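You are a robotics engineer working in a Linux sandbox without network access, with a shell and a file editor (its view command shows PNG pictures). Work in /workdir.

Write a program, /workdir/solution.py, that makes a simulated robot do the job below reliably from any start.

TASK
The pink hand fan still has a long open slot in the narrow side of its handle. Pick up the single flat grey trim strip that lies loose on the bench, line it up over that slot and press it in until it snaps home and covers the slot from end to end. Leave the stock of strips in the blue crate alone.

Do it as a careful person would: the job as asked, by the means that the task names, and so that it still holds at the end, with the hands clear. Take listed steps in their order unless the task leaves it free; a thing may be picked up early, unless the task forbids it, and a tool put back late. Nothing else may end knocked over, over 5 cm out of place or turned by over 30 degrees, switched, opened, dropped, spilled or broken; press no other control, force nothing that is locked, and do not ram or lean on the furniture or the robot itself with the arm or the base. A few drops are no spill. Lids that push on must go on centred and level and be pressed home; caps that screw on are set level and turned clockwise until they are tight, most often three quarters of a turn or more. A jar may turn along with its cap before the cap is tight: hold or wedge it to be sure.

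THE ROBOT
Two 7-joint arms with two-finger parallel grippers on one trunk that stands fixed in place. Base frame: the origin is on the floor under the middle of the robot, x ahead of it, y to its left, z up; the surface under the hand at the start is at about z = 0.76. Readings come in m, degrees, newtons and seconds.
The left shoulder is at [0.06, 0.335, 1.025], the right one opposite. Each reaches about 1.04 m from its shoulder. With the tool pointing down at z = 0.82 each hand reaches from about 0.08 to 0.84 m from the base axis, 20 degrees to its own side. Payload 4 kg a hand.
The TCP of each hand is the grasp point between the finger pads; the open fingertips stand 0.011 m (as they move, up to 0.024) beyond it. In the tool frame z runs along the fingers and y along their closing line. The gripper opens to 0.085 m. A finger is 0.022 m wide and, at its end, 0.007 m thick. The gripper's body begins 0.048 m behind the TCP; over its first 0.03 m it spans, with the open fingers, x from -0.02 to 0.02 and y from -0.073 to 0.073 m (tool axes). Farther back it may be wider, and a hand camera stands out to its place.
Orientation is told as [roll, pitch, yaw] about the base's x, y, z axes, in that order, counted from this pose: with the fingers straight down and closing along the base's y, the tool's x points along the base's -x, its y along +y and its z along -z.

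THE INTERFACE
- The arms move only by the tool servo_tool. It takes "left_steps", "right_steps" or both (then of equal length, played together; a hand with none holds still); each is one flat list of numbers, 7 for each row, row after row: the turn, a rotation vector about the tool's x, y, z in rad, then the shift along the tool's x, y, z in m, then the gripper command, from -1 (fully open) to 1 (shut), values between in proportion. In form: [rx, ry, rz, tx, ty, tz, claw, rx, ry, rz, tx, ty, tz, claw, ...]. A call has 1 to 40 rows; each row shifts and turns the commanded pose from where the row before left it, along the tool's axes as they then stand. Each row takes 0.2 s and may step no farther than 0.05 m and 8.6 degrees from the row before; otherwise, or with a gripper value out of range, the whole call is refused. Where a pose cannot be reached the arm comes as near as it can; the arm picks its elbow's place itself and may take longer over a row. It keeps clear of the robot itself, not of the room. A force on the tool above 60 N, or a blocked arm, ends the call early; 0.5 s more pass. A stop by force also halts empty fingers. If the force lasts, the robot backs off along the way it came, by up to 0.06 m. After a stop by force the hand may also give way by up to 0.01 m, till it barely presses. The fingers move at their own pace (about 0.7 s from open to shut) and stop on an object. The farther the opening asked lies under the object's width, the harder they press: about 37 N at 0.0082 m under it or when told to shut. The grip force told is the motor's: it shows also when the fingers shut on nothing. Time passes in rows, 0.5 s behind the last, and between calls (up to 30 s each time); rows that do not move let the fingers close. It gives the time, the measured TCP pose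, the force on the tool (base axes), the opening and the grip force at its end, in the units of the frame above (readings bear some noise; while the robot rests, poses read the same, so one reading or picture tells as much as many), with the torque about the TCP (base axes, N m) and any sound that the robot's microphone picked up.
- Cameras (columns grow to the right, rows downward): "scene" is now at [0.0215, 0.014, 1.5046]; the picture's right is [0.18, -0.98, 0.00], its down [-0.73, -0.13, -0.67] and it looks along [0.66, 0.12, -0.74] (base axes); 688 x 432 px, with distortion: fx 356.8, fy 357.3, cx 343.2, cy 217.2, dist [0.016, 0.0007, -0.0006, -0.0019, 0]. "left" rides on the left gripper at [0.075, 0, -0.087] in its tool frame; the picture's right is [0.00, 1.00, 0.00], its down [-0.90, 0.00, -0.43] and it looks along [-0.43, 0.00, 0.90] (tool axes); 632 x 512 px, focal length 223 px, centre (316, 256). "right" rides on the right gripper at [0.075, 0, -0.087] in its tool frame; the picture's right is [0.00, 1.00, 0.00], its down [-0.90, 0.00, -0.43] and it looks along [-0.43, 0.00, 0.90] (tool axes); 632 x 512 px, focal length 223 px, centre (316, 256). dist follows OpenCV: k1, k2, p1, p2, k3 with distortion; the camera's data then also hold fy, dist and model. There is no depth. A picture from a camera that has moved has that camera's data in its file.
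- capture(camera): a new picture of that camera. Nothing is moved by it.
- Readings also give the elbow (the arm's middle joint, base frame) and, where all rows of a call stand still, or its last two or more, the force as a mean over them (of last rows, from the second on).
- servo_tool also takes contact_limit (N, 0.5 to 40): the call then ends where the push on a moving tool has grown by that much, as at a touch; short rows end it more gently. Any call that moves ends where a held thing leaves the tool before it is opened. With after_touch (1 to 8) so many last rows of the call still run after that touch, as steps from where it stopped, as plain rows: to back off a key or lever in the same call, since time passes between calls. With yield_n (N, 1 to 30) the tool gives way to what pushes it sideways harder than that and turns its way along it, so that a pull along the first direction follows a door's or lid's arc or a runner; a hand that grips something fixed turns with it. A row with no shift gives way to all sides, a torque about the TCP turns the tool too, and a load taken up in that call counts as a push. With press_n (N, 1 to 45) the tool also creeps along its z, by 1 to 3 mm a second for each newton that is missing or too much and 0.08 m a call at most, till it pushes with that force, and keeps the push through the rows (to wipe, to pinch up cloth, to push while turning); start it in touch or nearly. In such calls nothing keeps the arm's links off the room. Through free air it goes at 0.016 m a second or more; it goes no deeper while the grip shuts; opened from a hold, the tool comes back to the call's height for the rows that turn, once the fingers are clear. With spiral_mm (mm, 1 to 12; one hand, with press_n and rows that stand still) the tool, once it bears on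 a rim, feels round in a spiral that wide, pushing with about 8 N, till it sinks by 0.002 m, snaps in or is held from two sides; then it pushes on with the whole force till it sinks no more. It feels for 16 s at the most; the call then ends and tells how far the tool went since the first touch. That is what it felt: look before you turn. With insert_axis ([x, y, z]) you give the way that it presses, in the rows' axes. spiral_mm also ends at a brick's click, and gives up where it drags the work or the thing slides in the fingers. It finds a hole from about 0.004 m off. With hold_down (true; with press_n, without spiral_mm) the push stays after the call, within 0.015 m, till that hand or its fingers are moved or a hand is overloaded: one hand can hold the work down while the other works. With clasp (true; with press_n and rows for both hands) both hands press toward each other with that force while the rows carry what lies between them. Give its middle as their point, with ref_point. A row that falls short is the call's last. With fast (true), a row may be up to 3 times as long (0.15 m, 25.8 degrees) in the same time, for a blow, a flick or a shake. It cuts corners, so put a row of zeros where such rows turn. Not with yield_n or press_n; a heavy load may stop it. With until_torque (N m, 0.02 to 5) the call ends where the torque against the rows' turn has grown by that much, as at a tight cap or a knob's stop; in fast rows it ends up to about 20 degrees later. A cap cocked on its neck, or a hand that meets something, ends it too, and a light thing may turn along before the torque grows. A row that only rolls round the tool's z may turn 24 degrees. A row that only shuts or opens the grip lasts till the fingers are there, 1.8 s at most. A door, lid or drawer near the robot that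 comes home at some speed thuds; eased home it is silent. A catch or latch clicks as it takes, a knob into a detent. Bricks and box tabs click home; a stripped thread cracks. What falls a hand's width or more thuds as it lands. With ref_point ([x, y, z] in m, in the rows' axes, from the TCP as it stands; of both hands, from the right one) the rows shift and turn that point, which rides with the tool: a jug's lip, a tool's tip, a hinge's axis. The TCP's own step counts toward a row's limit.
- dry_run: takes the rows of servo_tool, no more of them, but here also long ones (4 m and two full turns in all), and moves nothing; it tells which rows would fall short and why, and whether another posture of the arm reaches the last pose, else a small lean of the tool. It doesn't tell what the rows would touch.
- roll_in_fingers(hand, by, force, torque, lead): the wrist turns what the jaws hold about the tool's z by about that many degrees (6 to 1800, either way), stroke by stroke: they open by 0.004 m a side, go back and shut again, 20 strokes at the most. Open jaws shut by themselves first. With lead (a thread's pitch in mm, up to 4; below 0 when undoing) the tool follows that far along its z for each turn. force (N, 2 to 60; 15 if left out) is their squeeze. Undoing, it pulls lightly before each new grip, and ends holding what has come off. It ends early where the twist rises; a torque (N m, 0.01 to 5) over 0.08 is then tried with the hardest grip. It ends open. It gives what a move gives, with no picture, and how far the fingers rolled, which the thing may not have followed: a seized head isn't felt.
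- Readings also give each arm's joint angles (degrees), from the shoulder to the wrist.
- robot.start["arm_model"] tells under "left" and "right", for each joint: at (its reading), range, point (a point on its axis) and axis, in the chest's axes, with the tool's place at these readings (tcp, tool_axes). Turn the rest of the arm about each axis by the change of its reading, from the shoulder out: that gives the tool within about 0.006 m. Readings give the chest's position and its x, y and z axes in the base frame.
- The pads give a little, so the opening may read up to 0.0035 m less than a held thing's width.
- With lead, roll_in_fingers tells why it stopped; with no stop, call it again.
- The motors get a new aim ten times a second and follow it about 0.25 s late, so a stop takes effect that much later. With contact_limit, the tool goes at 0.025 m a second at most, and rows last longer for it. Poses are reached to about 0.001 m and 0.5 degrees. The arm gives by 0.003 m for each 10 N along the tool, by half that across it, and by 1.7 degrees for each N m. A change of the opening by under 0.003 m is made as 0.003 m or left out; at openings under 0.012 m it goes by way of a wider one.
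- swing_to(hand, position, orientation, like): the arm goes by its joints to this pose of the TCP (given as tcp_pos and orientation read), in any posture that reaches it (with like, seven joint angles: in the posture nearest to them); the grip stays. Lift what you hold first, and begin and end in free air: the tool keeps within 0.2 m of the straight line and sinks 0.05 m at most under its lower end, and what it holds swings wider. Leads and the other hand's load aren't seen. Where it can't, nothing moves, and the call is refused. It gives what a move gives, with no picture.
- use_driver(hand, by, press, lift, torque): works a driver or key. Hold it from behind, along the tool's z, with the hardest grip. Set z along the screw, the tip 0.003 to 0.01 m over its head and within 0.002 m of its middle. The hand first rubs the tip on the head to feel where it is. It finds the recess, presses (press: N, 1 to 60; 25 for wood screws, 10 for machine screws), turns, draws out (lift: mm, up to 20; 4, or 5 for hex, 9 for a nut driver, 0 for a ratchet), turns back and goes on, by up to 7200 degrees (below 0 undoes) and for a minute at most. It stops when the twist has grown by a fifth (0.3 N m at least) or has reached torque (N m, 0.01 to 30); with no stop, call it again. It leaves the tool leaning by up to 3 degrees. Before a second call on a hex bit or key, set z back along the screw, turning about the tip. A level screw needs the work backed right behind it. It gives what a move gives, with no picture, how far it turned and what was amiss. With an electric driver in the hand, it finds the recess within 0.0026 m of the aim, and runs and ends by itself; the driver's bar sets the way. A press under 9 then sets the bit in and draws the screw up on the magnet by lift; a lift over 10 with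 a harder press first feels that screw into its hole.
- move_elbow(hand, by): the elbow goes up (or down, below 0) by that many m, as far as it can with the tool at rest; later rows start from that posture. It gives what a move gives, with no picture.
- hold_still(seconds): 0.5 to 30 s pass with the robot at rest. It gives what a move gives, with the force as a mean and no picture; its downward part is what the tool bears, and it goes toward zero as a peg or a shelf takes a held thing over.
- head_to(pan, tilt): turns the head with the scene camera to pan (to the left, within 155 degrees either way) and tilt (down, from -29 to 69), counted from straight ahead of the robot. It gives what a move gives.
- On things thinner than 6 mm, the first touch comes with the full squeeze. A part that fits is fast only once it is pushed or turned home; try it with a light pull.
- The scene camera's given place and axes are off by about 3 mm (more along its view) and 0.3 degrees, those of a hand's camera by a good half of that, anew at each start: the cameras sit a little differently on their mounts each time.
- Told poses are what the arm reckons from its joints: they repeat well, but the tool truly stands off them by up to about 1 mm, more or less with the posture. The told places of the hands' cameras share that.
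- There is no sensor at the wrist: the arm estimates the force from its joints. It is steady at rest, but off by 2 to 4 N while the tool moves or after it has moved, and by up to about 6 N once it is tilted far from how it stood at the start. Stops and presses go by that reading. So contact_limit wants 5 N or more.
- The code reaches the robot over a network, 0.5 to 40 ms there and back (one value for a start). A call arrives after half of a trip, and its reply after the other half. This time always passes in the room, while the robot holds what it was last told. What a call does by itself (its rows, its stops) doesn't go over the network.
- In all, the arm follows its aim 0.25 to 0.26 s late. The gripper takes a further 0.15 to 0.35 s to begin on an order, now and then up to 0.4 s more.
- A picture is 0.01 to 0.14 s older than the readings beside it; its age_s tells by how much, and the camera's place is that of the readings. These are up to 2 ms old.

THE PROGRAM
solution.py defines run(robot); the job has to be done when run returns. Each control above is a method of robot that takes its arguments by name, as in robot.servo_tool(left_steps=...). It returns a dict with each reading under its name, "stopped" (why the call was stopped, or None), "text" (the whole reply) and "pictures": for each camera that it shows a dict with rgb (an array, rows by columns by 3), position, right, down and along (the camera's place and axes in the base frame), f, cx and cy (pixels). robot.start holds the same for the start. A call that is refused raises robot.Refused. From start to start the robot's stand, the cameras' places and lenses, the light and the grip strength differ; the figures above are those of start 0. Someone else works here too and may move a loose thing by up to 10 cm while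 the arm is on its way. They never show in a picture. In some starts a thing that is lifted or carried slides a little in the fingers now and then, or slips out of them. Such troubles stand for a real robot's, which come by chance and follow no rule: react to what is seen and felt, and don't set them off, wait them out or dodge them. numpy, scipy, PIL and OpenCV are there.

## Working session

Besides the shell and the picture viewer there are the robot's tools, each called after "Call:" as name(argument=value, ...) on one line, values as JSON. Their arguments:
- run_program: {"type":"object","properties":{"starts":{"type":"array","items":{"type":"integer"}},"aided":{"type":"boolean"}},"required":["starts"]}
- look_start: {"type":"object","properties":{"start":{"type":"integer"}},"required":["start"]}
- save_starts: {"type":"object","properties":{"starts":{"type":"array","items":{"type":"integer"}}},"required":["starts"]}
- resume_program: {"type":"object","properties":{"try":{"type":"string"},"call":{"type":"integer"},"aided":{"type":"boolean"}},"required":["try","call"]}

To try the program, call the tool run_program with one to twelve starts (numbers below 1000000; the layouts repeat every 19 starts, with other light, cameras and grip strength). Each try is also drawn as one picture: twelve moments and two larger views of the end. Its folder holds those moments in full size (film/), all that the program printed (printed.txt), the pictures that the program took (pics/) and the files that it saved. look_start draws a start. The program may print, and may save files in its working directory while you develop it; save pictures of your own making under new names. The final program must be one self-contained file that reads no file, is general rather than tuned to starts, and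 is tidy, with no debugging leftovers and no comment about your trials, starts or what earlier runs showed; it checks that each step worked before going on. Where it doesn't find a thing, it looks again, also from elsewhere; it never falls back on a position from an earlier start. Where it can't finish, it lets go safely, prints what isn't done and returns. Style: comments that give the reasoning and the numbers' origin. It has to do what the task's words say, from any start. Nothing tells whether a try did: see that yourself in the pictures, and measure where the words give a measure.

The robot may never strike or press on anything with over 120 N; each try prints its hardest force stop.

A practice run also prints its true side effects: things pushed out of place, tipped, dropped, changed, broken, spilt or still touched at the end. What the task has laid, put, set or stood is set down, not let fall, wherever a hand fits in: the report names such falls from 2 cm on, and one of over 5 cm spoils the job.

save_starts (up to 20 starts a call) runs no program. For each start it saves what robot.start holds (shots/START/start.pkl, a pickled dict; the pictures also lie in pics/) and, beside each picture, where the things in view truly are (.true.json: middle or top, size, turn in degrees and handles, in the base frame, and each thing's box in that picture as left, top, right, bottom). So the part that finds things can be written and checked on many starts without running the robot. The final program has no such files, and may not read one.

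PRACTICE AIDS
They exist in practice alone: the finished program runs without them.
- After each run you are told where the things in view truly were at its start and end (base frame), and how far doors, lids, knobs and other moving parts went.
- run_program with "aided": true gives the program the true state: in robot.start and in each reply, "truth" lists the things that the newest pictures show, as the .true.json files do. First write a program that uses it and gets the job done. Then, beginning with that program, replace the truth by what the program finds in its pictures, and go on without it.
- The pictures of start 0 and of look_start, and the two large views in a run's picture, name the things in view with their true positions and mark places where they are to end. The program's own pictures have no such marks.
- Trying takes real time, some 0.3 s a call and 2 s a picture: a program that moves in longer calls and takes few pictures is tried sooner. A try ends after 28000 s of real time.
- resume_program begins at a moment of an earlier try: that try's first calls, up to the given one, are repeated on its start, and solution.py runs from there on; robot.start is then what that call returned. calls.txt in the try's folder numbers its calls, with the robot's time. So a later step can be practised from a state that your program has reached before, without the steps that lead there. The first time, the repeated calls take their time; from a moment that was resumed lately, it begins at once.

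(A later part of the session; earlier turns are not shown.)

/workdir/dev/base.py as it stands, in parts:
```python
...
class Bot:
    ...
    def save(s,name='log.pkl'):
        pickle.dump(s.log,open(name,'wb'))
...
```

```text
   TRUE trim strip [0.757, -0.07, 0.805] -20.0 4 [0.801, 0.809]
  handle 0.97 [ 1.    1.65 -0.16 -0.32  0.01  0.    0.16]
  strip  0.71 [-0.52  0.41 -1.04  0.66 -0.    0.    0.  ]
  miss [-1.26 -1.67  0.55] [ 0.29 -0.07  0.04]
  landed 3 [ 0.2244 -0.148  -0.1808]
   TRUE screwless hand fan [0.77, -0.073, 0.783] -21.0 3 [0.76, 0.806]
   TRUE trim strip [0.759, -0.069, 0.804] -20.0 4 [0.8, 0.809]
  handle 0.95 [ 0.92  1.09  0.14 -0.54  0.   -0.    0.2 ]
  strip  0.78 [-0.08  0.25 -1.03  0.57 -0.01 -0.   -0.03]
  miss [-0.63 -1.24 -0.17] [ 0.43  0.02 -0.14]
  landed 4 [-0.2502  0.0667  0.0114]
   TRUE screwless hand fan [0.771, -0.073, 0.783] -21.0 3 [0.76, 0.806]
   TRUE trim strip [0.76, -0.068, 0.805] -21.0 4 [0.801, 0.808]
  handle 0.97 [ 1.38  1.32 -0.66 -0.28  0.   -0.    0.18]
  strip  0.8 [-0.9   0.25 -1.39  0.6  -0.01 -0.    0.07]
  miss [-1.6  -1.25  0.53] [ 0.26 -0.28 -0.25]
  landed 11 [0.1722 0.3983 0.3249]
   TRUE screwless hand fan [0.773, -0.071, 0.783] -22.0 3 [0.76, 0.806]
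   TRUE trim strip [0.762, -0.067, 0.804] -21.0 3 [0.8, 0.807]
inspect 0.96 0.81 [-0.85 -0.29  0.62] [ 2.12 -0.   -0.  ]
  stopped: stopped in row 10 (left hand): the force on the tool changed by as much as was asked; the 
  touch [ 0.7635 -0.0672  0.8046] [-1.1 -0.8 -1.9]
  stopped: stopped in row 7 (left hand): the force on the tool changed by as much as was asked; the c
  touch [ 0.7632 -0.0672  0.8045] [-0.8 -0.9 -2. ]
  press [0.8 0.8 0.7] [ 0.7632 -0.0672  0.8045]
  press [-0.8  1.7  4.5] [ 0.7632 -0.0672  0.8043]
  press [-3.1  2.9  8.7] [ 0.7633 -0.0673  0.8042]
  press [-4.8  3.1 12.4] [ 0.7636 -0.0673  0.8044]
  press [-3.5  2.6 14.9] [ 0.7637 -0.0674  0.8044]
  press [-3.7  3.3 18.7] [ 0.7638 -0.0674  0.8043]
  press [-5.2  3.2 22.6] [ 0.7639 -0.0675  0.8043]
  press [-4.5  3.9 25.9] [ 0.764  -0.0675  0.8043]
  press [-4.5  3.6 29. ] [ 0.764  -0.0675  0.8042]
  stopped: stopped in row 5 (left hand): the arm was blocked; the commanded pose is now the measured 
  press [-1.4  1.8  3.2] [ 0.7641 -0.0676  0.8048]
  press [-1.6  1.4  6.2] [ 0.7645 -0.0677  0.8048]
  press [-3.7  2.8 10.3] [ 0.7646 -0.0677  0.8046]
   TRUE screwless hand fan [0.774, -0.071, 0.783] -22.0 3 [0.76, 0.806]
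   TRUE trim strip [0.763, -0.067, 0.804] -21.0 3 [0.8, 0.807]
inspect 0.97 0.75 [-0.31 -0.25  1.2 ] [2.4 0.  0. ]
snapped False offset [1. 1.]

start 6: the program ran to its end; ended at 107 s after 87 calls; force stops 0; side effects: none; picture: runs/013_start6/film.png
truly, at the start (base frame, m): screwless hand fan middle [0.813, -0.079, 0.783], turned -18.0 degrees; trim strip middle [0.72, 0.05, 0.761], turned -90.0 degrees; charging cable middle [0.814, -0.17, 0.763]
truly, at the end (base frame, m): screwless hand fan middle [0.819, -0.07, 0.783], turned -20.0 degrees
truly, parts that move: fan head turns from 0 (shut) to 80 (open) degrees: 0 at the start, 0 to 0.1 on the way, 0.1 at the end; fan button slides from 0 (shut) to 1 (open) mm: -0 at the start, -0 to -0 on the way, -0 at the end; driver bit turns from 0 (shut) to 360 (open) degrees: -0 at the start, -0 to -0 on the way, -0 at the end
 [0.45 0.12 0.03]
  landed 5 [ 0.2107  0.0268 -0.3193]
   TRUE screwless hand fan [0.818, -0.073, 0.783] -20.0 3 [0.76, 0.806]
   TRUE trim strip [0.807, -0.07, 0.805] -19.0 4 [0.801, 0.809]
  handle 0.97 [ 0.74  2.09 -0.08 -0.54  0.    0.   -0.17]
  strip  0.74 [-0.02 -0.04 -1.35  0.05 -0.   -0.    0.75]
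  miss [-0.4  -2.07 -0.08] [ 0.48  0.02 -0.  ]
  landed 2 [-0.1935 -0.0345  0.1153]
   TRUE screwless hand fan [0.817, -0.072, 0.783] -19.0 3 [0.76, 0.806]
   TRUE trim strip [0.807, -0.068, 0.805] -19.0 4 [0.801, 0.808]
  handle 1.0 [-0.4   0.52 -0.06  0.16  0.    0.   -0.19]
  strip  0.85 [-0.47 -0.69 -2.45  0.42 -0.01  0.    1.03]
  miss [ 0.17 -0.55  0.06] [-0.27 -0.08 -0.04]
  landed 4 [-0.0596 -0.0076  0.1256]
   TRUE screwless hand fan [0.818, -0.071, 0.783] -20.0 3 [0.76, 0.806]
   TRUE trim strip [0.807, -0.067, 0.804] -19.0 4 [0.801, 0.808]
  handle 0.98 [-0.09  1.62  0.06 -0.56  0.    0.   -0.09]
  strip  0.78 [-0.18 -0.14 -1.43  0.47 -0.    0.    0.24]
  miss [-0.03 -1.63  0.01] [ 0.38 -0.08 -0.03]
  landed 4 [-0.0854  0.1334 -0.0284]
   TRUE screwless hand fan [0.818, -0.069, 0.783] -21.0 3 [0.76, 0.806]
   TRUE trim strip [0.807, -0.065, 0.804] -24.0 3 [0.8, 0.807]
inspect 0.98 0.61 [-0.92 -0.09  0.76] [-2.67 -0.   -0.  ]
  stopped: stopped in row 11 (left hand): the force on the tool changed by as much as was asked; the 
  touch [ 0.809  -0.0668  0.8052] [ 1.4  0.2 -0.4]
  stopped: stopped in row 6 (left hand): the force on the tool changed by as much as was asked; the c
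  touch [ 0.8088 -0.0667  0.8052] [ 2.1  0.1 -0.6]
  press [ 1.7  0.1 -0.2] [ 0.8088 -0.0667  0.8052]
  press [-0.1  1.2  2.5] [ 0.8093 -0.0671  0.8051]
  press [-2.2  2.3  6.3] [ 0.8094 -0.0671  0.805 ]
  press [-2.7  2.3  9.6] [ 0.8095 -0.0672  0.8048]
  press [-4.8  3.6 13.4] [ 0.8094 -0.0674  0.8048]
  press [-4.8  3.7 16.8] [ 0.8096 -0.0675  0.8047]
  press [-3.1  2.  20.3] [ 0.8097 -0.0675  0.8048]
  press [-4.7  2.3 23.8] [ 0.8098 -0.0675  0.8047]
  press [-4.8  2.8 27. ] [ 0.8098 -0.0676  0.8046]
  stopped: stopped in row 5 (left hand): the arm was blocked; the commanded pose is now the measured 
  press [-0.6  1.4  2.7] [ 0.8099 -0.0677  0.8053]
  press [-0.8  1.9  5.5] [ 0.8101 -0.0677  0.8052]
  press [-3.1  3.1  9.2] [ 0.8101 -0.0678  0.805 ]
   TRUE screwless hand fan [0.819, -0.07, 0.783] -20.0 3 [0.76, 0.806]
   TRUE trim strip [0.808, -0.066, 0.804] -24.0 3 [0.8, 0.807]
inspect 0.99 0.81 [-0.11 -0.07  2.01] [-3.74 -0.    0.  ]
snapped False offset [0.  1.8]

start 7: the program crashed; ended at 30 s after 20 calls; force stops 0; side effects: none; picture: runs/013_start7/film.png
truly, at the start (base frame, m): screwless hand fan middle [0.713, -0.079, 0.783], turned -18.0 degrees; charging cable middle [0.714, -0.17, 0.763]; red work block middle [0.75, -0.3, 0.775], turned -88.0 degrees; small screwdriver middle [0.791, -0.375, 0.764], turned -78.0 degrees; driver bit middle [0.653, -0.511, 0.777], turned to -0.0 degrees (shut 0.0, open 360.0); trim strip middle [0.62, 0.05, 0.761], turned -90.0 degrees; fan head middle [0.797, -0.106, 0.788], turned to 0.0 degrees (shut 0.0, open 80.0); charging plug middle [0.81, -0.171, 0.765], turned -91.0 degrees
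truly, at the end (base frame, m): screwless hand fan middle [0.713, -0.079, 0.783], turned -18.0 degrees; trim strip middle [0.614, 0.049, 0.761], turned -72.0 degrees; fan button middle [0.732, -0.072, 0.784], slid to -0.0 (shut 0.0, open 0.001); fan head middle [0.797, -0.106, 0.788], turned to 0.0 degrees (shut 0.0, open 80.0); charging cable middle [0.714, -0.17, 0.763]; charging plug middle [0.81, -0.171, 0.765], turned -91.0 degrees; phone middle [0.893, -0.174, 0.765], turned -91.0 degrees; red work block middle [0.75, -0.3, 0.775], turned -88.0 degrees; driver bit middle [0.653, -0.511, 0.777], turned to -0.0 degrees (shut 0.0, open 360.0)
truly, parts that move: driver bit turns from 0 (shut) to 360 (open) degrees: -0 at the start, -0 to -0 on the way, -0 at the end; fan head turns from 0 (shut) to 80 (open) degrees: 0 at the start, 0 to 0 on the way, 0 at the end; fan button slides from 0 (shut) to 1 (open) mm: -0 at the start, -0 to -0 on the way, -0 at the end
survey [(0.83, array([ 0.7  , -0.073])), (0.56, array([ 0.892, -0.133])), (0.86, array([0.619, 0.05 ])), (0.67, array([0.31 , 0.074]))]
   TRUE screwless hand fan [0.713, -0.079, 0.783] -18.0 3 [0.76, 0.806]
   TRUE trim strip [0.62, 0.05, 0.761] -90.0 0 [0.76, 0.762]
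  strip? 0.91 1.0 -192 [0.6221 0.0497 0.7655] [90.0721  0.0167 -0.0051]
plan left [ 0. 32.  0.]
   TRUE screwless hand fan [0.713, -0.079, 0.783] -18.0 3 [0.76, 0.806]
   TRUE trim strip [0.62, 0.05, 0.761] -90.0 0 [0.76, 0.762]
  strip? 0.91 1.0 -170 [0.6205 0.0494 0.7652] [90.0758 -0.0568  0.0016]
   TRUE screwless hand fan [0.713, -0.079, 0.783] -18.0 3 [0.76, 0.806]
   TRUE trim strip [0.62, 0.05, 0.761] -90.0 0 [0.76, 0.762]
  close 1.0 [0.6201 0.0491 0.7659] [-90.0811   0.0644  -0.0202]
  stopped: stopped in row 21 (left hand): the force on the tool changed by as much as was asked; the 
  touch [0.6201 0.0495 0.7602] [-0.6 -1.5  2.8]
  stopped: stopped in row 6 (left hand): the force on the tool changed by as much as was asked; the c
  touch [0.6199 0.0497 0.7602] [-1.6 -1.1  2.5]
   TRUE screwless hand fan [0.713, -0.079, 0.783] -18.0 3 [0.76, 0.806]
   TRUE trim strip [0.62, 0.05, 0.761] -90.0 0 [0.76, 0.762]
  down 0.9621212121212122 [ 3.3697 -0.2282  4.5918]
  width 0.0145 33.2
   TRUE screwless hand fan [0.713, -0.079, 0.783] -18.0 3 [0.76, 0.806]
   TRUE trim strip [0.62, 0.05, 0.771] -90.0 0 [0.77, 0.773]
  held 1.0 [-0.86 -0.25 -1.05  0.07 -0.5   0.    0.27]
  stopped: stopped in row 6 (left hand): the held thing left the tool; the commanded pose is now the 
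   TRUE screwless hand fan [0.713, -0.079, 0.783] -18.0 3 [0.76, 0.806]
   TRUE trim strip [0.614, 0.049, 0.761] -72.0 0 [0.76, 0.762]
  slot? 0.7 0.99 [ 0.7024 -0.0753  0.806 ] [-18.1155   3.1994  -0.1071]
  held 0.1 [-1.03  1.05 -0.84 -3.18  0.02  0.   -0.06]
Traceback (most recent call last):
  File "solution.py", line 516, in run
    Job(robot).work()
    ~~~~~~~~~~~~~~~^^
  File "solution.py", line 507, in work
    self.seat(arm, grip)
    ~~~~~~~~~^^^^^^^^^^^
  File "solution.py", line 458, in seat
    raise Unfinished("lost")
<run_path>.Unfinished: lost

start 8: the program ran to its end; ended at 124 s after 111 calls; force stops 0; side effects: none; picture: runs/013_start8/film.png
truly, at the start (base frame, m): screwless hand fan middle [0.763, -0.079, 0.783], turned -18.0 degrees; trim strip middle [0.67, 0.05, 0.761], turned -90.0 degrees
truly, at the end (base frame, m): screwless hand fan middle [0.765, -0.075, 0.783], turned -19.0 degrees; driver bit middle [0.703, -0.511, 0.777], turned to -0.0 degrees (shut 0.0, open 360.0); small screw middle [0.708, -0.357, 0.761], turned 30.0 degrees
truly, parts that move: driver bit turns from 0 (shut) to 360 (open) degrees: -0 at the start, -0 to -0 on the way, -0 at the end; fan head turns from 0 (shut) to 80 (open) degrees: 0 at the start, 0 to 1 on the way, 1 at the end; fan button slides from 0 (shut) to 1 (open) mm: -0 at the start, -0 to -0 on the way, -0 at the end
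[-0.3  -0.06 -0.07]
  landed 11 [ 0.5146 -0.4139 -0.0399]
   TRUE screwless hand fan [0.765, -0.079, 0.783] -17.0 4 [0.76, 0.807]
   TRUE trim strip [0.754, -0.075, 0.802] -17.0 4 [0.799, 0.806]
  handle 0.94 [-0.27  1.1   0.16 -0.09  0.    0.    0.02]
  strip  0.74 [-2.37  2.11 -3.38  0.04 -0.01 -0.   -0.22]
  miss [ 0.71 -1.52  0.06] [ 0.14  0.14 -0.14]
  landed 9 [ 0.2595 -0.1117  0.0661]
   TRUE screwless hand fan [0.765, -0.078, 0.783] -17.0 4 [0.76, 0.807]
   TRUE trim strip [0.754, -0.074, 0.803] -17.0 4 [0.799, 0.807]
  handle 0.95 [ 0.02  1.23  0.17 -0.3   0.   -0.    0.05]
  strip  0.71 [-1.87  1.94 -3.18  0.12 -0.   -0.   -0.29]
  miss [ 0.18 -1.33  0.02] [ 0.04 -0.07 -0.16]
  landed 5 [ 0.0461 -0.0434  0.0238]
   TRUE screwless hand fan [0.765, -0.077, 0.784] -18.0 4 [0.76, 0.808]
   TRUE trim strip [0.755, -0.073, 0.803] -18.0 4 [0.799, 0.807]
  handle 0.95 [-0.38  1.22  0.05 -0.16  0.    0.    0.03]
  strip  0.69 [-2.08  1.92 -3.06 -0.04 -0.   -0.   -0.39]
  miss [ 0.41 -1.26 -0.01] [ 0.1   0.03 -0.17]
  landed 5 [0.0724 0.1213 0.2315]
   TRUE screwless hand fan [0.765, -0.076, 0.784] -18.0 5 [0.76, 0.808]
   TRUE trim strip [0.755, -0.071, 0.803] -18.0 5 [0.799, 0.807]
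  handle 0.95 [-0.41  1.47  0.4  -0.2   0.   -0.    0.03]
  strip  0.64 [-2.19  2.09 -2.99 -0.4  -0.01 -0.   -0.31]
  miss [ 0.35 -1.35 -0.16] [0.41 0.13 0.  ]
  landed 11 [-0.1289  0.1707 -0.1988]
   TRUE screwless hand fan [0.765, -0.075, 0.783] -19.0 3 [0.76, 0.806]
   TRUE trim strip [0.754, -0.071, 0.802] -19.0 3 [0.799, 0.806]
inspect 1.0 0.8 [-0.84  0.01 -2.21] [ 0.38  0.01 -0.  ]
  stopped: stopped in row 13 (left hand): the force on the tool changed by as much as was asked; the 
  touch [ 0.7554 -0.0694  0.803 ] [ 1.3 -1.7 -0.1]
  stopped: stopped in row 8 (left hand): the force on the tool changed by as much as was asked; the c
  touch [ 0.7554 -0.0697  0.803 ] [ 1.1 -1.3 -0.5]
  press [-0.9 -0.3  2. ] [ 0.7554 -0.0697  0.803 ]
  press [-2.1  0.4  4.5] [ 0.7554 -0.0699  0.8028]
  press [-2.5  1.1  8.1] [ 0.7555 -0.07    0.8026]
  press [-3.2  1.9 11.9] [ 0.7554 -0.0701  0.8023]
  press [-5.4  3.3 16.2] [ 0.7556 -0.0702  0.8021]
  press [-3.5  2.2 18.5] [ 0.7556 -0.0702  0.8021]
  heard snap 114.2
  press [-5.8  4.3 22.2] [ 0.7554 -0.0698  0.8011]
   TRUE screwless hand fan [0.765, -0.075, 0.783] -19.0 3 [0.76, 0.806]
   TRUE trim strip [0.754, -0.071, 0.801] -19.0 3 [0.798, 0.805]
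inspect 0.99 0.6 [-0.62 -0.22 -1.26] [ 0.74  0.   -0.  ]
snapped True offset [1.5 0. ]

start 9: the program ran to its end; ended at 115 s after 101 calls; force stops 0; side effects: none; picture: runs/013_start9/film.png
truly, at the start (base frame, m): screwless hand fan middle [0.813, -0.079, 0.783], turned -18.0 degrees; trim strip middle [0.72, 0.05, 0.761], turned -90.0 degrees; charging cable middle [0.814, -0.17, 0.763]; red work block middle [0.85, -0.3, 0.775], turned -88.0 degrees
truly, at the end (base frame, m): screwless hand fan middle [0.814, -0.085, 0.783], turned -15.0 degrees
truly, parts that move: fan head turns from 0 (shut) to 80 (open) degrees: 0 at the start, 0 to 0.8 on the way, 0.8 at the end; fan button slides from 0 (shut) to 1 (open) mm: -0 at the start, -0 to -0 on the way, -0 at the end; driver bit turns from 0 (shut) to 360 (open) degrees: -0 at the start, -0 to -0 on the way, -0 at the end
691]
   TRUE screwless hand fan [0.814, -0.082, 0.783] -17.0 3 [0.76, 0.806]
   TRUE trim strip [0.802, -0.078, 0.805] -18.0 4 [0.801, 0.809]
  handle 0.97 [ 0.4  -1.33  0.11  0.73  0.01 -0.   -0.18]
  strip  0.8 [-0.15 -0.25 -1.84 -0.28 -0.01  0.    0.25]
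  miss [-0.82  1.34  0.18] [-0.77 -0.51 -0.13]
  landed 11 [ 0.5919 -1.0885 -0.2148]
   TRUE screwless hand fan [0.814, -0.082, 0.783] -17.0 3 [0.76, 0.806]
   TRUE trim strip [0.803, -0.081, 0.805] -17.0 3 [0.801, 0.809]
  handle 0.98 [ 0.47 -0.52 -0.37  0.45  0.    0.   -0.24]
  strip  0.96 [-0.42  0.04 -1.77 -0.07  0.01  0.01  0.07]
  miss [ 0.14 -0.57  0.49] [-0.28 -0.21  0.01]
  landed 3 [-0.2183 -0.116   0.391 ]
   TRUE screwless hand fan [0.814, -0.082, 0.783] -15.0 3 [0.76, 0.806]
   TRUE trim strip [0.802, -0.08, 0.805] -17.0 4 [0.801, 0.808]
  handle 0.95 [ 0.01 -0.39  0.21  1.24  0.    0.   -0.16]
  strip  0.84 [-0.27 -0.04 -1.42 -0.18 -0.01  0.    0.14]
  miss [-0.42  0.28  0.02] [-1.07 -0.11 -0.05]
  landed 1 [ 0.2711  0.0807 -0.2764]
   TRUE screwless hand fan [0.814, -0.083, 0.783] -15.0 3 [0.76, 0.807]
   TRUE trim strip [0.804, -0.081, 0.805] -16.0 4 [0.8, 0.809]
  handle 1.0 [ 0.11 -0.6  -0.25  0.02  0.    0.   -0.22]
  strip  0.84 [ 0.01 -0.13 -1.52 -0.03 -0.01  0.    0.01]
  miss [0.26 0.68 0.14] [-0.09  0.29  0.18]
  landed 5 [ 0.1349 -0.064  -0.169 ]
   TRUE screwless hand fan [0.814, -0.084, 0.783] -15.0 3 [0.76, 0.806]
   TRUE trim strip [0.803, -0.082, 0.802] -15.0 3 [0.799, 0.806]
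inspect 0.97 0.72 [-0.94 -0.01 -1.21] [-0.26  0.   -0.  ]
  stopped: stopped in row 14 (left hand): the force on the tool changed by as much as was asked; the 
  touch [ 0.8023 -0.0825  0.8028] [-4.8 -0.2  0.3]
  stopped: stopped in row 7 (left hand): the force on the tool changed by as much as was asked; the c
  touch [ 0.8024 -0.0822  0.8028] [-4.8 -0.2  0.3]
  press [-0.7  1.4  0.5] [ 0.8024 -0.0822  0.8028]
  press [-1.5  1.4  4.1] [ 0.8024 -0.0824  0.8027]
  press [-1.6  1.9  7.4] [ 0.8024 -0.0824  0.8025]
  press [-3.2  2.2 10.9] [ 0.8028 -0.0826  0.8024]
  press [-3.9  3.2 14.3] [ 0.8032 -0.0824  0.8024]
  press [-2.7  2.2 16.7] [ 0.8032 -0.0824  0.8024]
  press [-4.8  3.5 20.5] [ 0.8033 -0.0824  0.8023]
  heard snap 105.8
  press [-4.7  4.1 24. ] [ 0.8029 -0.0823  0.8011]
   TRUE screwless hand fan [0.814, -0.085, 0.783] -15.0 3 [0.76, 0.806]
   TRUE trim strip [0.803, -0.082, 0.801] -15.0 3 [0.798, 0.805]
inspect 0.97 0.8 [-1.01 -0.07 -0.23] [-0.11 -0.    0.  ]
snapped True offset [ 0.  -1.3]

start 10: the program ran to its end; ended at 128 s after 115 calls; force stops 0; side effects: none; picture: runs/013_start10/film.png
truly, at the start (base frame, m): screwless hand fan middle [0.713, -0.079, 0.783], turned -18.0 degrees; trim strip middle [0.62, 0.05, 0.761], turned -90.0 degrees
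truly, at the end (base frame, m): screwless hand fan middle [0.721, -0.069, 0.783], turned -24.0 degrees; driver bit middle [0.653, -0.511, 0.777], turned to -0.0 degrees (shut 0.0, open 360.0)
truly, parts that move: driver bit turns from 0 (shut) to 360 (open) degrees: -0 at the start, -0 to -0 on the way, -0 at the end; fan head turns from 0 (shut) to 80 (open) degrees: 0 at the start, 0 to 0.9 on the way, 0.9 at the end; fan button slides from 0 (shut) to 1 (open) mm: -0 at the start, -0 to -0 on the way, -0 at the end
TRUE trim strip [0.706, -0.069, 0.804] -19.0 4 [0.801, 0.808]
  handle 0.98 [ 1.07  0.68  0.25 -1.53  0.01  0.    0.  ]
  strip  0.81 [-0.28 -0.29 -0.5  -0.42 -0.01  0.   -0.27]
  miss [-0.51 -1.3   0.1 ] [ 1.69  0.42 -0.1 ]
  landed 11 [ 0.2134 -0.544   0.5132]
   TRUE screwless hand fan [0.718, -0.073, 0.783] -21.0 3 [0.76, 0.806]
   TRUE trim strip [0.707, -0.068, 0.805] -21.0 4 [0.801, 0.809]
  handle 0.95 [ 1.12  1.49 -0.52 -0.53  0.01  0.    0.06]
  strip  0.75 [ 0.    0.1  -0.42 -0.27 -0.01  0.   -0.41]
  miss [-1.2  -2.05  1.06] [ 0.47  0.02 -0.11]
  landed 8 [ 0.058  -0.1114 -0.2766]
   TRUE screwless hand fan [0.719, -0.071, 0.783] -22.0 3 [0.76, 0.806]
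   TRUE trim strip [0.709, -0.067, 0.804] -22.0 4 [0.8, 0.808]
  handle 0.98 [ 0.4   1.82  0.14 -0.55  0.01  0.    0.05]
  strip  0.72 [ 0.04 -0.1  -1.94 -0.25 -0.01  0.   -0.38]
  miss [-0.21 -1.93 -0.35] [ 0.57  0.11 -0.05]
  landed 1 [-0.1999 -0.0051 -0.3056]
   TRUE screwless hand fan [0.72, -0.07, 0.783] -23.0 3 [0.76, 0.806]
   TRUE trim strip [0.71, -0.065, 0.804] -22.0 4 [0.8, 0.808]
  handle 0.97 [ 0.62  1.4   0.08 -0.7   0.    0.    0.02]
  strip  0.79 [-0.18 -0.05 -0.77 -0.17 -0.01  0.   -0.3 ]
  miss [-0.64 -1.41 -0.45] [ 0.72  0.11 -0.17]
  landed 11 [0.2089 0.5994 0.0955]
   TRUE screwless hand fan [0.721, -0.069, 0.783] -24.0 3 [0.76, 0.806]
   TRUE trim strip [0.711, -0.064, 0.804] -23.0 3 [0.8, 0.807]
inspect 0.95 0.67 [-0.6   0.14 -0.35] [ 1.9   0.01 -0.  ]
  stopped: stopped in row 13 (left hand): the force on the tool changed by as much as was asked; the 
  touch [ 0.7132 -0.0632  0.8044] [-0.6  0.6  0.7]
  stopped: stopped in row 6 (left hand): the force on the tool changed by as much as was asked; the c
  touch [ 0.713  -0.0631  0.8044] [-0.8  0.6  0.8]
  press [-0.5  1.5  0. ] [ 0.713  -0.0631  0.8044]
  press [-2.2  2.3  4.1] [ 0.7131 -0.0632  0.8043]
  press [-2.2  2.8  7.8] [ 0.7132 -0.0632  0.8041]
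  press [-3.8  2.9 11.9] [ 0.7133 -0.0633  0.804 ]
  press [-4.7  3.6 15.7] [ 0.7134 -0.0634  0.8038]
  press [-4.6  3.5 19.3] [ 0.7134 -0.0634  0.8038]
  press [-2.4  2.6 22.2] [ 0.7135 -0.0635  0.8037]
  press [-5.   4.2 27.1] [ 0.7136 -0.0636  0.8036]
  press [-4.9  3.7 30.8] [ 0.7136 -0.0637  0.8036]
  press [-5.5  3.8 34.4] [ 0.7136 -0.0637  0.8035]
   TRUE screwless hand fan [0.721, -0.069, 0.783] -24.0 3 [0.76, 0.806]
   TRUE trim strip [0.711, -0.064, 0.802] -24.0 3 [0.799, 0.806]
inspect 0.98 0.74 [-0.84  0.32 -0.99] [ 1.31  0.01 -0.  ]
snapped False offset [0.  1.8]

start 11: the program ran to its end; ended at 77 s after 63 calls; force stops 0; side effects: none; picture: runs/013_start11/film.png
truly, at the start (base frame, m): screwless hand fan middle [0.763, -0.079, 0.783], turned -18.0 degrees; trim strip middle [0.67, 0.05, 0.761], turned -90.0 degrees; charging cable middle [0.764, -0.17, 0.763]; red work block middle [0.8, -0.3, 0.775], turned -88.0 degrees; driver bit middle [0.703, -0.511, 0.777], turned to -0.0 degrees (shut 0.0, open 360.0); small screwdriver middle [0.841, -0.375, 0.764], turned -78.0 degrees
truly, at the end (base frame, m): screwless hand fan middle [0.763, -0.08, 0.783], turned -18.0 degrees; driver bit middle [0.703, -0.511, 0.777], turned to -0.0 degrees (shut 0.0, open 360.0)
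truly, parts that move: driver bit turns from 0 (shut) to 360 (open) degrees: -0 at the start, -0 to -0 on the way, -0 at the end; fan head turns from 0 (shut) to 80 (open) degrees: 0 at the start, 0 to 0.4 on the way, 0.4 at the end; fan button slides from 0 (shut) to 1 (open) mm: -0 at the start, -0 to -0 on the way, -0 at the end
2  0.   -0.45]
  miss [ 0.78  1.27 -0.01] [0.54 0.14 0.03]
  landed 9 [ 0.1658 -0.0065 -0.1979]
   TRUE screwless hand fan [0.762, -0.08, 0.783] -18.0 3 [0.76, 0.806]
   TRUE trim strip [0.751, -0.077, 0.805] -18.0 4 [0.801, 0.808]
  handle 0.94 [ 0.48 -0.88  0.49  0.99  0.   -0.   -0.1 ]
  strip  0.91 [ 0.1  -0.03 -0.66  0.22  0.    0.   -0.16]
  miss [-0.25  0.88 -0.58] [-1.05  0.13  0.  ]
  landed 1 [-0.1398 -0.1052  0.1819]
   TRUE screwless hand fan [0.762, -0.08, 0.783] -18.0 3 [0.76, 0.806]
   TRUE trim strip [0.751, -0.078, 0.805] -18.0 3 [0.802, 0.809]
  handle 0.92 [ 0.12 -0.18 -0.22  0.09  0.   -0.   -0.05]
  strip  0.9 [ 0.06 -0.35 -0.79  0.39 -0.    0.   -0.03]
  miss [-0.33  0.08  0.3 ] [-0.15 -0.37 -0.1 ]
  landed 0 [-0.1321  0.0792  0.4314]
   TRUE screwless hand fan [0.762, -0.08, 0.783] -18.0 3 [0.76, 0.806]
   TRUE trim strip [0.751, -0.078, 0.805] -18.0 3 [0.802, 0.809]
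  handle 0.92 [ 0.01 -0.03  0.01 -0.02  0.   -0.   -0.12]
  strip  0.91 [-0.02 -0.41 -1.08  0.33 -0.01  0.   -0.03]
  miss [-0.34  0.12  0.29] [-0.13 -0.37 -0.1 ]
  landed 0 [-0.1459  0.1122  0.4301]
   TRUE screwless hand fan [0.762, -0.08, 0.783] -18.0 3 [0.76, 0.806]
   TRUE trim strip [0.751, -0.078, 0.805] -18.0 3 [0.802, 0.809]
  handle 0.92 [-0.14  0.11 -0.14  0.    0.   -0.   -0.03]
  strip  0.86 [ 0.01 -0.35 -0.71  0.38 -0.    0.   -0.02]
  miss [-0.2   0.01  0.43] [-0.13 -0.38 -0.1 ]
   TRUE screwless hand fan [0.762, -0.08, 0.783] -18.0 3 [0.76, 0.806]
   TRUE trim strip [0.752, -0.077, 0.802] -18.0 3 [0.799, 0.806]
inspect 0.97 0.92 [-0.06  0.14  1.44] [0.3  0.02 0.  ]
  stopped: stopped in row 10 (left hand): the force on the tool changed by as much as was asked; the 
  touch [ 0.7527 -0.0773  0.8033] [-0.2 -0.2  1. ]
  stopped: stopped in row 6 (left hand): the force on the tool changed by as much as was asked; the c
  touch [ 0.7529 -0.0774  0.8033] [-0.8  0.   1.1]
  press [-2.2  0.6  2.6] [ 0.7529 -0.0774  0.8033]
  press [-3.7  1.6  6.6] [ 0.7532 -0.0777  0.8032]
  press [-3.6  1.6 10. ] [ 0.7531 -0.0776  0.803 ]
  press [-3.6  2.  13.5] [ 0.7532 -0.0776  0.8031]
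  press [-5.8  3.2 17.5] [ 0.7533 -0.0778  0.8029]
  press [-4.5  3.  19.9] [ 0.7533 -0.0778  0.8029]
  heard snap 68.8
  press [-4.9  2.6 22.9] [ 0.7531 -0.0777  0.8018]
   TRUE screwless hand fan [0.763, -0.08, 0.783] -18.0 3 [0.76, 0.806]
   TRUE trim strip [0.752, -0.077, 0.801] -17.0 3 [0.798, 0.805]
inspect 0.93 0.89 [-0.09 -0.06  1.59] [-0.23  0.01 -0.  ]
snapped True offset [ 0.  -1.3]

start 12: the program ran to its end; ended at 123 s after 112 calls; force stops 0; side effects: none; picture: runs/013_start12/film.png
truly, at the start (base frame, m): screwless hand fan middle [0.813, -0.079, 0.783], turned -18.0 degrees; trim strip middle [0.72, 0.05, 0.761], turned -90.0 degrees; charging cable middle [0.814, -0.17, 0.763]
truly, at the end (base frame, m): screwless hand fan middle [0.814, -0.074, 0.783], turned -18.0 degrees
truly, parts that move: fan head turns from 0 (shut) to 80 (open) degrees: 0 at the start, 0 to 3.5 on the way, 3.5 at the end; fan button slides from 0 (shut) to 1 (open) mm: -0 at the start, -0 to -0 on the way, -0 at the end; driver bit turns from 0 (shut) to 360 (open) degrees: -0 at the start, -0 to -0 on the way, -0 at the end
0.0673 -0.1108]
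   TRUE screwless hand fan [0.814, -0.075, 0.783] -17.0 3 [0.76, 0.806]
   TRUE trim strip [0.803, -0.072, 0.804] -16.0 3 [0.8, 0.807]
  handle 0.97 [-0.32  0.73  0.08 -0.27  0.   -0.    0.11]
  strip  0.74 [-0.66 -0.35 -1.12  0.46 -0.   -0.   -0.32]
  miss [ 0.32 -0.66 -0.21] [ 0.2  -0.32  0.04]
  landed 11 [ 0.4542 -0.3934 -0.2182]
   TRUE screwless hand fan [0.815, -0.075, 0.783] -17.0 3 [0.76, 0.806]
   TRUE trim strip [0.804, -0.072, 0.804] -16.0 3 [0.8, 0.808]
  handle 1.0 [ 0.99 -0.38  0.5  -0.16  0.    0.01 -0.06]
  strip  0.93 [ 0.13 -0.31 -0.62  0.54 -0.01  0.   -0.24]
  miss [-0.49 -0.01 -0.45] [0.46 0.38 0.03]
  landed 11 [-0.2627 -0.2463  0.4195]
   TRUE screwless hand fan [0.814, -0.075, 0.783] -18.0 3 [0.76, 0.806]
   TRUE trim strip [0.804, -0.072, 0.805] -16.0 4 [0.801, 0.809]
  handle 0.97 [-0.8   0.74 -0.33 -1.26  0.    0.    0.09]
  strip  0.99 [-0.02 -0.14 -0.83  0.35 -0.    0.   -0.31]
  miss [ 0.37 -0.97  0.56] [1.32 0.28 0.  ]
  landed 11 [ 0.1266 -0.4093 -0.0027]
   TRUE screwless hand fan [0.814, -0.074, 0.783] -17.0 3 [0.76, 0.806]
   TRUE trim strip [0.803, -0.071, 0.804] -18.0 4 [0.8, 0.808]
  handle 0.98 [-0.25  0.56  0.01  0.81  0.01  0.    0.12]
  strip  0.61 [-0.27  0.15 -1.45  0.67 -0.01  0.    0.06]
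  miss [ 0.37 -0.97  0.06] [-1.04  0.07  0.17]
  landed 2 [-0.0845  0.0021  0.0313]
   TRUE screwless hand fan [0.814, -0.074, 0.783] -18.0 3 [0.76, 0.806]
   TRUE trim strip [0.804, -0.07, 0.802] -17.0 3 [0.799, 0.806]
inspect 0.97 0.64 [-0.74 -0.27 -1.5 ] [0.64 0.   0.  ]
  stopped: stopped in row 9 (left hand): the force on the tool changed by as much as was asked; the c
  touch [ 0.8056 -0.0677  0.8036] [ 0.1 -1.8  2.9]
  stopped: stopped in row 6 (left hand): the force on the tool changed by as much as was asked; the c
  touch [ 0.8056 -0.0678  0.8036] [ 0.4 -1.1  3.4]
  press [-1.7  2.1  3. ] [ 0.8056 -0.0678  0.8036]
  press [-2.6  2.   6.2] [ 0.8059 -0.0679  0.8034]
  press [-2.4  2.8  9.5] [ 0.8059 -0.0679  0.8033]
  press [-2.9  3.  11.8] [ 0.806  -0.0679  0.8032]
  press [-4.9  4.  15.6] [ 0.8061 -0.0679  0.803 ]
  press [-4.3  3.3 19.5] [ 0.8062 -0.0679  0.8029]
  press [-4.5  3.4 23. ] [ 0.8062 -0.0679  0.8027]
  heard snap 113.5
  press [-5.9  4.5 25.1] [ 0.8057 -0.0679  0.8018]
   TRUE screwless hand fan [0.814, -0.074, 0.783] -18.0 3 [0.76, 0.806]
   TRUE trim strip [0.804, -0.071, 0.801] -18.0 3 [0.798, 0.805]
inspect 0.99 0.75 [-0.64 -0.24 -2.87] [0.44 0.01 0.  ]
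snapped True offset [0.  0.8]

start 13: the program ran to its end; ended at 127 s after 112 calls; force stops 0; side effects: none; picture: runs/013_start13/film.png
truly, at the start (base frame, m): screwless hand fan middle [0.713, -0.079, 0.783], turned -18.0 degrees; trim strip middle [0.62, 0.05, 0.761], turned -90.0 degrees; charging cable middle [0.714, -0.17, 0.763]
truly, at the end (base frame, m): screwless hand fan middle [0.712, -0.081, 0.783], turned -17.0 degrees; driver bit middle [0.653, -0.511, 0.777], turned to -0.0 degrees (shut 0.0, open 360.0)
truly, parts that move: driver bit turns from 0 (shut) to 360 (open) degrees: -0 at the start, -0 to -0 on the way, -0 at the end; fan head turns from 0 (shut) to 80 (open) degrees: 0 at the start, 0 to 0.1 on the way, 0.1 at the end; fan button slides from 0 (shut) to 1 (open) mm: -0 at the start, -0 to -0 on the way, -0 at the end
E trim strip [0.706, -0.076, 0.806] -18.0 3 [0.802, 0.809]
  handle 0.95 [-0.44  0.01 -0.39  0.06  0.01 -0.   -0.12]
  strip  0.76 [-0.01 -0.3  -1.3  -0.12 -0.02  0.   -0.33]
  miss [ 0.61 -0.12  1.48] [ 0.08 -0.25  0.01]
  landed 11 [-0.1102  0.1692 -0.1432]
   TRUE screwless hand fan [0.713, -0.079, 0.783] -18.0 3 [0.76, 0.806]
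   TRUE trim strip [0.706, -0.076, 0.804] -18.0 3 [0.801, 0.808]
  handle 0.98 [ 0.02 -0.64 -0.11  0.21  0.01  0.   -0.06]
  strip  0.79 [-0.07 -0.32 -2.54 -0.1  -0.01  0.01  0.64]
  miss [-0.02  0.83 -0.07] [-0.23 -0.15 -0.33]
  landed 4 [-0.0647 -0.069   0.3348]
   TRUE screwless hand fan [0.712, -0.079, 0.783] -17.0 3 [0.76, 0.806]
   TRUE trim strip [0.706, -0.077, 0.804] -18.0 3 [0.801, 0.808]
  handle 0.97 [-0.14 -0.76  0.15  0.41  0.   -0.    0.01]
  strip  0.72 [ 0.21 -0.22 -1.39 -0.11 -0.01 -0.   -0.29]
  miss [-0.08  0.66  0.11] [-0.34  0.04  0.02]
  landed 11 [-0.3615  0.525  -0.0169]
   TRUE screwless hand fan [0.712, -0.08, 0.783] -17.0 3 [0.76, 0.806]
   TRUE trim strip [0.705, -0.077, 0.804] -17.0 3 [0.801, 0.808]
  handle 1.0 [-0.17 -0.69  0.21  0.37  0.    0.   -0.17]
  strip  0.76 [ 0.12 -0.2  -1.47 -0.18  0.01  0.    0.34]
  miss [-0.1   1.19 -0.41] [-0.36 -0.26 -0.05]
  landed 2 [-0.136  -0.0086 -0.0502]
   TRUE screwless hand fan [0.712, -0.08, 0.783] -17.0 3 [0.76, 0.806]
   TRUE trim strip [0.705, -0.078, 0.803] -17.0 5 [0.798, 0.808]
inspect 0.97 0.78 [ 2.29 -0.04  6.5 ] [-0.13 -0.03 -0.  ]
  stopped: stopped in row 16 (left hand): the force on the tool changed by as much as was asked; the 
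  touch [ 0.7005 -0.0774  0.8033] [1.1 0.6 0.9]
  stopped: stopped in row 6 (left hand): the force on the tool changed by as much as was asked; the c
  touch [ 0.7002 -0.0773  0.8033] [1.  0.  1.3]
  press [-0.5 -1.   1.8] [ 0.7002 -0.0773  0.8033]
  press [-2.5  0.3  6.2] [ 0.7002 -0.0773  0.8031]
  press [-4.7  1.8 10.6] [ 0.7003 -0.0774  0.8029]
  press [-3.9  1.1 13.3] [ 0.7004 -0.0776  0.8028]
  press [-4.2  1.9 17.4] [ 0.7006 -0.0775  0.8029]
  press [-5.   3.  21.6] [ 0.7006 -0.0777  0.8028]
  press [-5.1  2.9 25.2] [ 0.7008 -0.0777  0.8027]
  press [-5.1  2.9 28.7] [ 0.7008 -0.0778  0.8026]
  press [-5.3  3.1 32.5] [ 0.7008 -0.078   0.8026]
  press [-5.1  2.7 36.2] [ 0.7008 -0.0781  0.8025]
   TRUE screwless hand fan [0.712, -0.081, 0.783] -17.0 3 [0.76, 0.806]
   TRUE trim strip [0.705, -0.079, 0.803] -17.0 5 [0.798, 0.808]
inspect 0.97 0.73 [ 3.63 -0.15 -1.31] [ 0.38 -0.02  0.  ]
snapped False offset [3.5 0. ]
```

```bash
cd /workdir && ls runs/013_start3/pics runs/013_start7/pics && cat runs/013_start3/calls.txt | tail -5; for s in 2 4 5 6 8 9 10 11 12 13; do echo == $s; grep -E "held|width|down|stopped: .*left the" runs/013_start$s/printed.txt; grep -m2 -E "^  (strip |handle)" runs/013_start$s/printed.txt; done
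```

```text
runs/013_start3/pics:
000_left.json
000_left.png
000_right.json
000_right.png
000_scene.json
000_scene.png
005_scene.json
005_scene.png
008_left.json
008_left.png
010_left.json
010_left.png
013_left.json
013_left.png
018_left.json
018_left.png
022_left.json
022_left.png
025_left.json
025_left.png

runs/013_start7/pics:
000_left.json
000_left.png
000_right.json
000_right.png
000_scene.json
000_scene.png
005_scene.json
005_scene.png
008_left.json
008_left.png
010_left.json
010_left.png
013_left.json
013_left.png
018_left.json
018_left.png
022_left.json
022_left.png
025_left.json
025_left.png
16 25.9 s servo_tool
17 27.0 s servo_tool
18 27.0 s capture
19 30.2 s servo_tool
20 30.2 s capture
== 2
  down 1.0 [0.4278 0.0018 1.0677]
  width 0.0144 23.0
  held 1.0 [ 0.08  1.41 -0.31  0.17 -1.06  0.    0.24]
  held 0.91 [-0.78  0.28 -0.21  0.03  0.02  0.    0.11]
  handle 0.95 [ 0.52 -0.37 -0.25  0.13  0.01  0.   -0.17]
  strip  0.82 [ 0.31 -0.02  0.1   0.33  0.02 -0.   -0.28]
== 4
  down 1.0 [ 1.3089 -0.0224  2.5768]
  width 0.0144 18.5
  held 1.0 [ 0.04 -0.56 -0.72 -0.05 -0.32 -0.01  0.31]
  held 0.96 [ 0.23  0.46  0.42 -0.11  0.17 -0.01  0.08]
  stopped: stopped in row 2 (left hand): the held thing left the tool; the commanded pose is now the 
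  handle 0.97 [ 0.85 -0.11  0.91  0.1   0.01 -0.   -0.01]
  strip  0.93 [ 0.16  0.15 -2.77  0.01  0.01  0.    0.87]
== 5
  down 1.0 [ 0.6602 -0.3101 -1.5125]
  width 0.0144 30.1
  held 1.0 [-1.13  0.63  1.09 -0.06  0.67  0.01  0.3 ]
  held 0.97 [ 0.39 -0.03 -0.11  0.1  -0.42  0.01  0.06]
  handle 0.98 [ 0.23 -0.01 -1.21  0.29  0.01 -0.    0.12]
  strip  0.93 [-0.51  0.   -1.88  0.13 -0.01  0.    0.17]
== 6
  down 1.0 [-0.5387  0.557  -1.514 ]
  width 0.0144 16.6
  held 1.0 [ 0.3  -1.17  0.33 -0.23  0.18 -0.    0.24]
  held 0.93 [ 0.37 -0.09  0.22  0.1   0.38 -0.01  0.08]
  handle 0.98 [-0.08 -0.74 -1.26  0.07  0.    0.    0.07]
  strip  0.91 [ 0.29 -0.44 -0.29 -0.12 -0.01 -0.   -0.17]
== 8
  down 1.0 [ 0.2397 -0.6819  0.7974]
  width 0.0145 17.5
  held 0.96 [-0.42  3.14  0.39  2.47  0.58 -0.    0.29]
  held 0.99 [-0.43 -0.46  0.21 -0.02  0.21  0.   -0.03]
  stopped: stopped in row 2 (left hand): the held thing left the tool; the commanded pose is now the 
  handle 0.98 [ 0.3  -0.53  1.86  0.21  0.    0.    0.08]
  strip  0.78 [-0.85  0.46 -2.24  0.06 -0.   -0.    0.67]
== 9
  down 1.0 [-0.1936  0.1133  0.1246]
  width 0.0145 21.6
  held 1.0 [-0.23  0.02 -0.11  0.1   0.92  0.    0.29]
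  held 1.0 [ 0.36 -0.08  0.37  0.09  0.33  0.01  0.11]
  handle 0.95 [-0.42  1.75 -0.54  0.16  0.   -0.   -0.22]
  strip  0.9 [-0.33  0.04 -0.9  -0.05 -0.    0.    0.02]
== 10
  down 1.0 [ 0.0469 -0.7778  0.1051]
  width 0.0143 27.0
  held 1.0 [-0.23  2.74 -0.04 -0.05  0.9   0.    0.26]
  held 0.95 [ 0.01 -0.54  0.48 -0.02  1.12  0.01  0.03]
  handle 0.95 [ 0.44  1.02  5.91 -0.32  0.    0.   -0.  ]
  strip  0.71 [-0.02  0.14 -1.32  0.05 -0.01 -0.   -0.33]
== 11
  down 1.0 [ 0.5303 -0.0711  1.4596]
  width 0.0144 23.6
  held 1.0 [-0.73 -1.45  0.51  0.04  2.   -0.01  0.16]
  held 0.94 [ 0.98  0.99 -1.08  0.6  -1.05 -0.01  0.11]
  handle 1.0 [ 0.23 -0.54 -0.59  0.13  0.01 -0.    0.01]
  strip  0.89 [ 0.03 -0.03 -0.31 -0.02 -0.01 -0.   -0.24]
== 12
  down 1.0 [-1.1125  0.2954 -2.6442]
  width 0.0144 21.8
  held 0.97 [ 0.24  2.26 -0.36  0.58  1.17  0.01  0.36]
  held 0.97 [ 0.13 -0.25  0.67  0.07  1.08  0.01  0.03]
  handle 1.0 [-0.12 -0.34 -1.62  0.31  0.01  0.    0.07]
  strip  0.81 [-0.24 -0.11 -0.61 -0.03 -0.01 -0.   -0.14]
== 13
  down 1.0 [ 2.3622 -0.1631  3.6593]
  width 0.0144 19.2
  held 1.0 [-0.51 -0.51  0.22 -0.08  0.39  0.01  0.24]
  held 0.97 [-0.25  0.73  0.44  0.08  0.56  0.01  0.05]
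  handle 0.95 [ 0.95 -0.67  1.14  0.03  0.01 -0.   -0.16]
  strip  0.76 [ 0.22 -0.37 -1.58 -0.14 -0.01  0.    0.48]
```

```bash
cd /workdir && python - <<'E'
from PIL import Image
ims=[Image.open(f'runs/013_start{s}/pics/{n}_left.png') for s in (3,7) for n in ('022','025')]
W=Image.new('RGB',(632*2,512*2))
for i,im in enumerate(ims): W.paste(im,((i%2)*632,(i//2)*512))
W.save('pics/slip.png')
E
```

```text
(no output)
```

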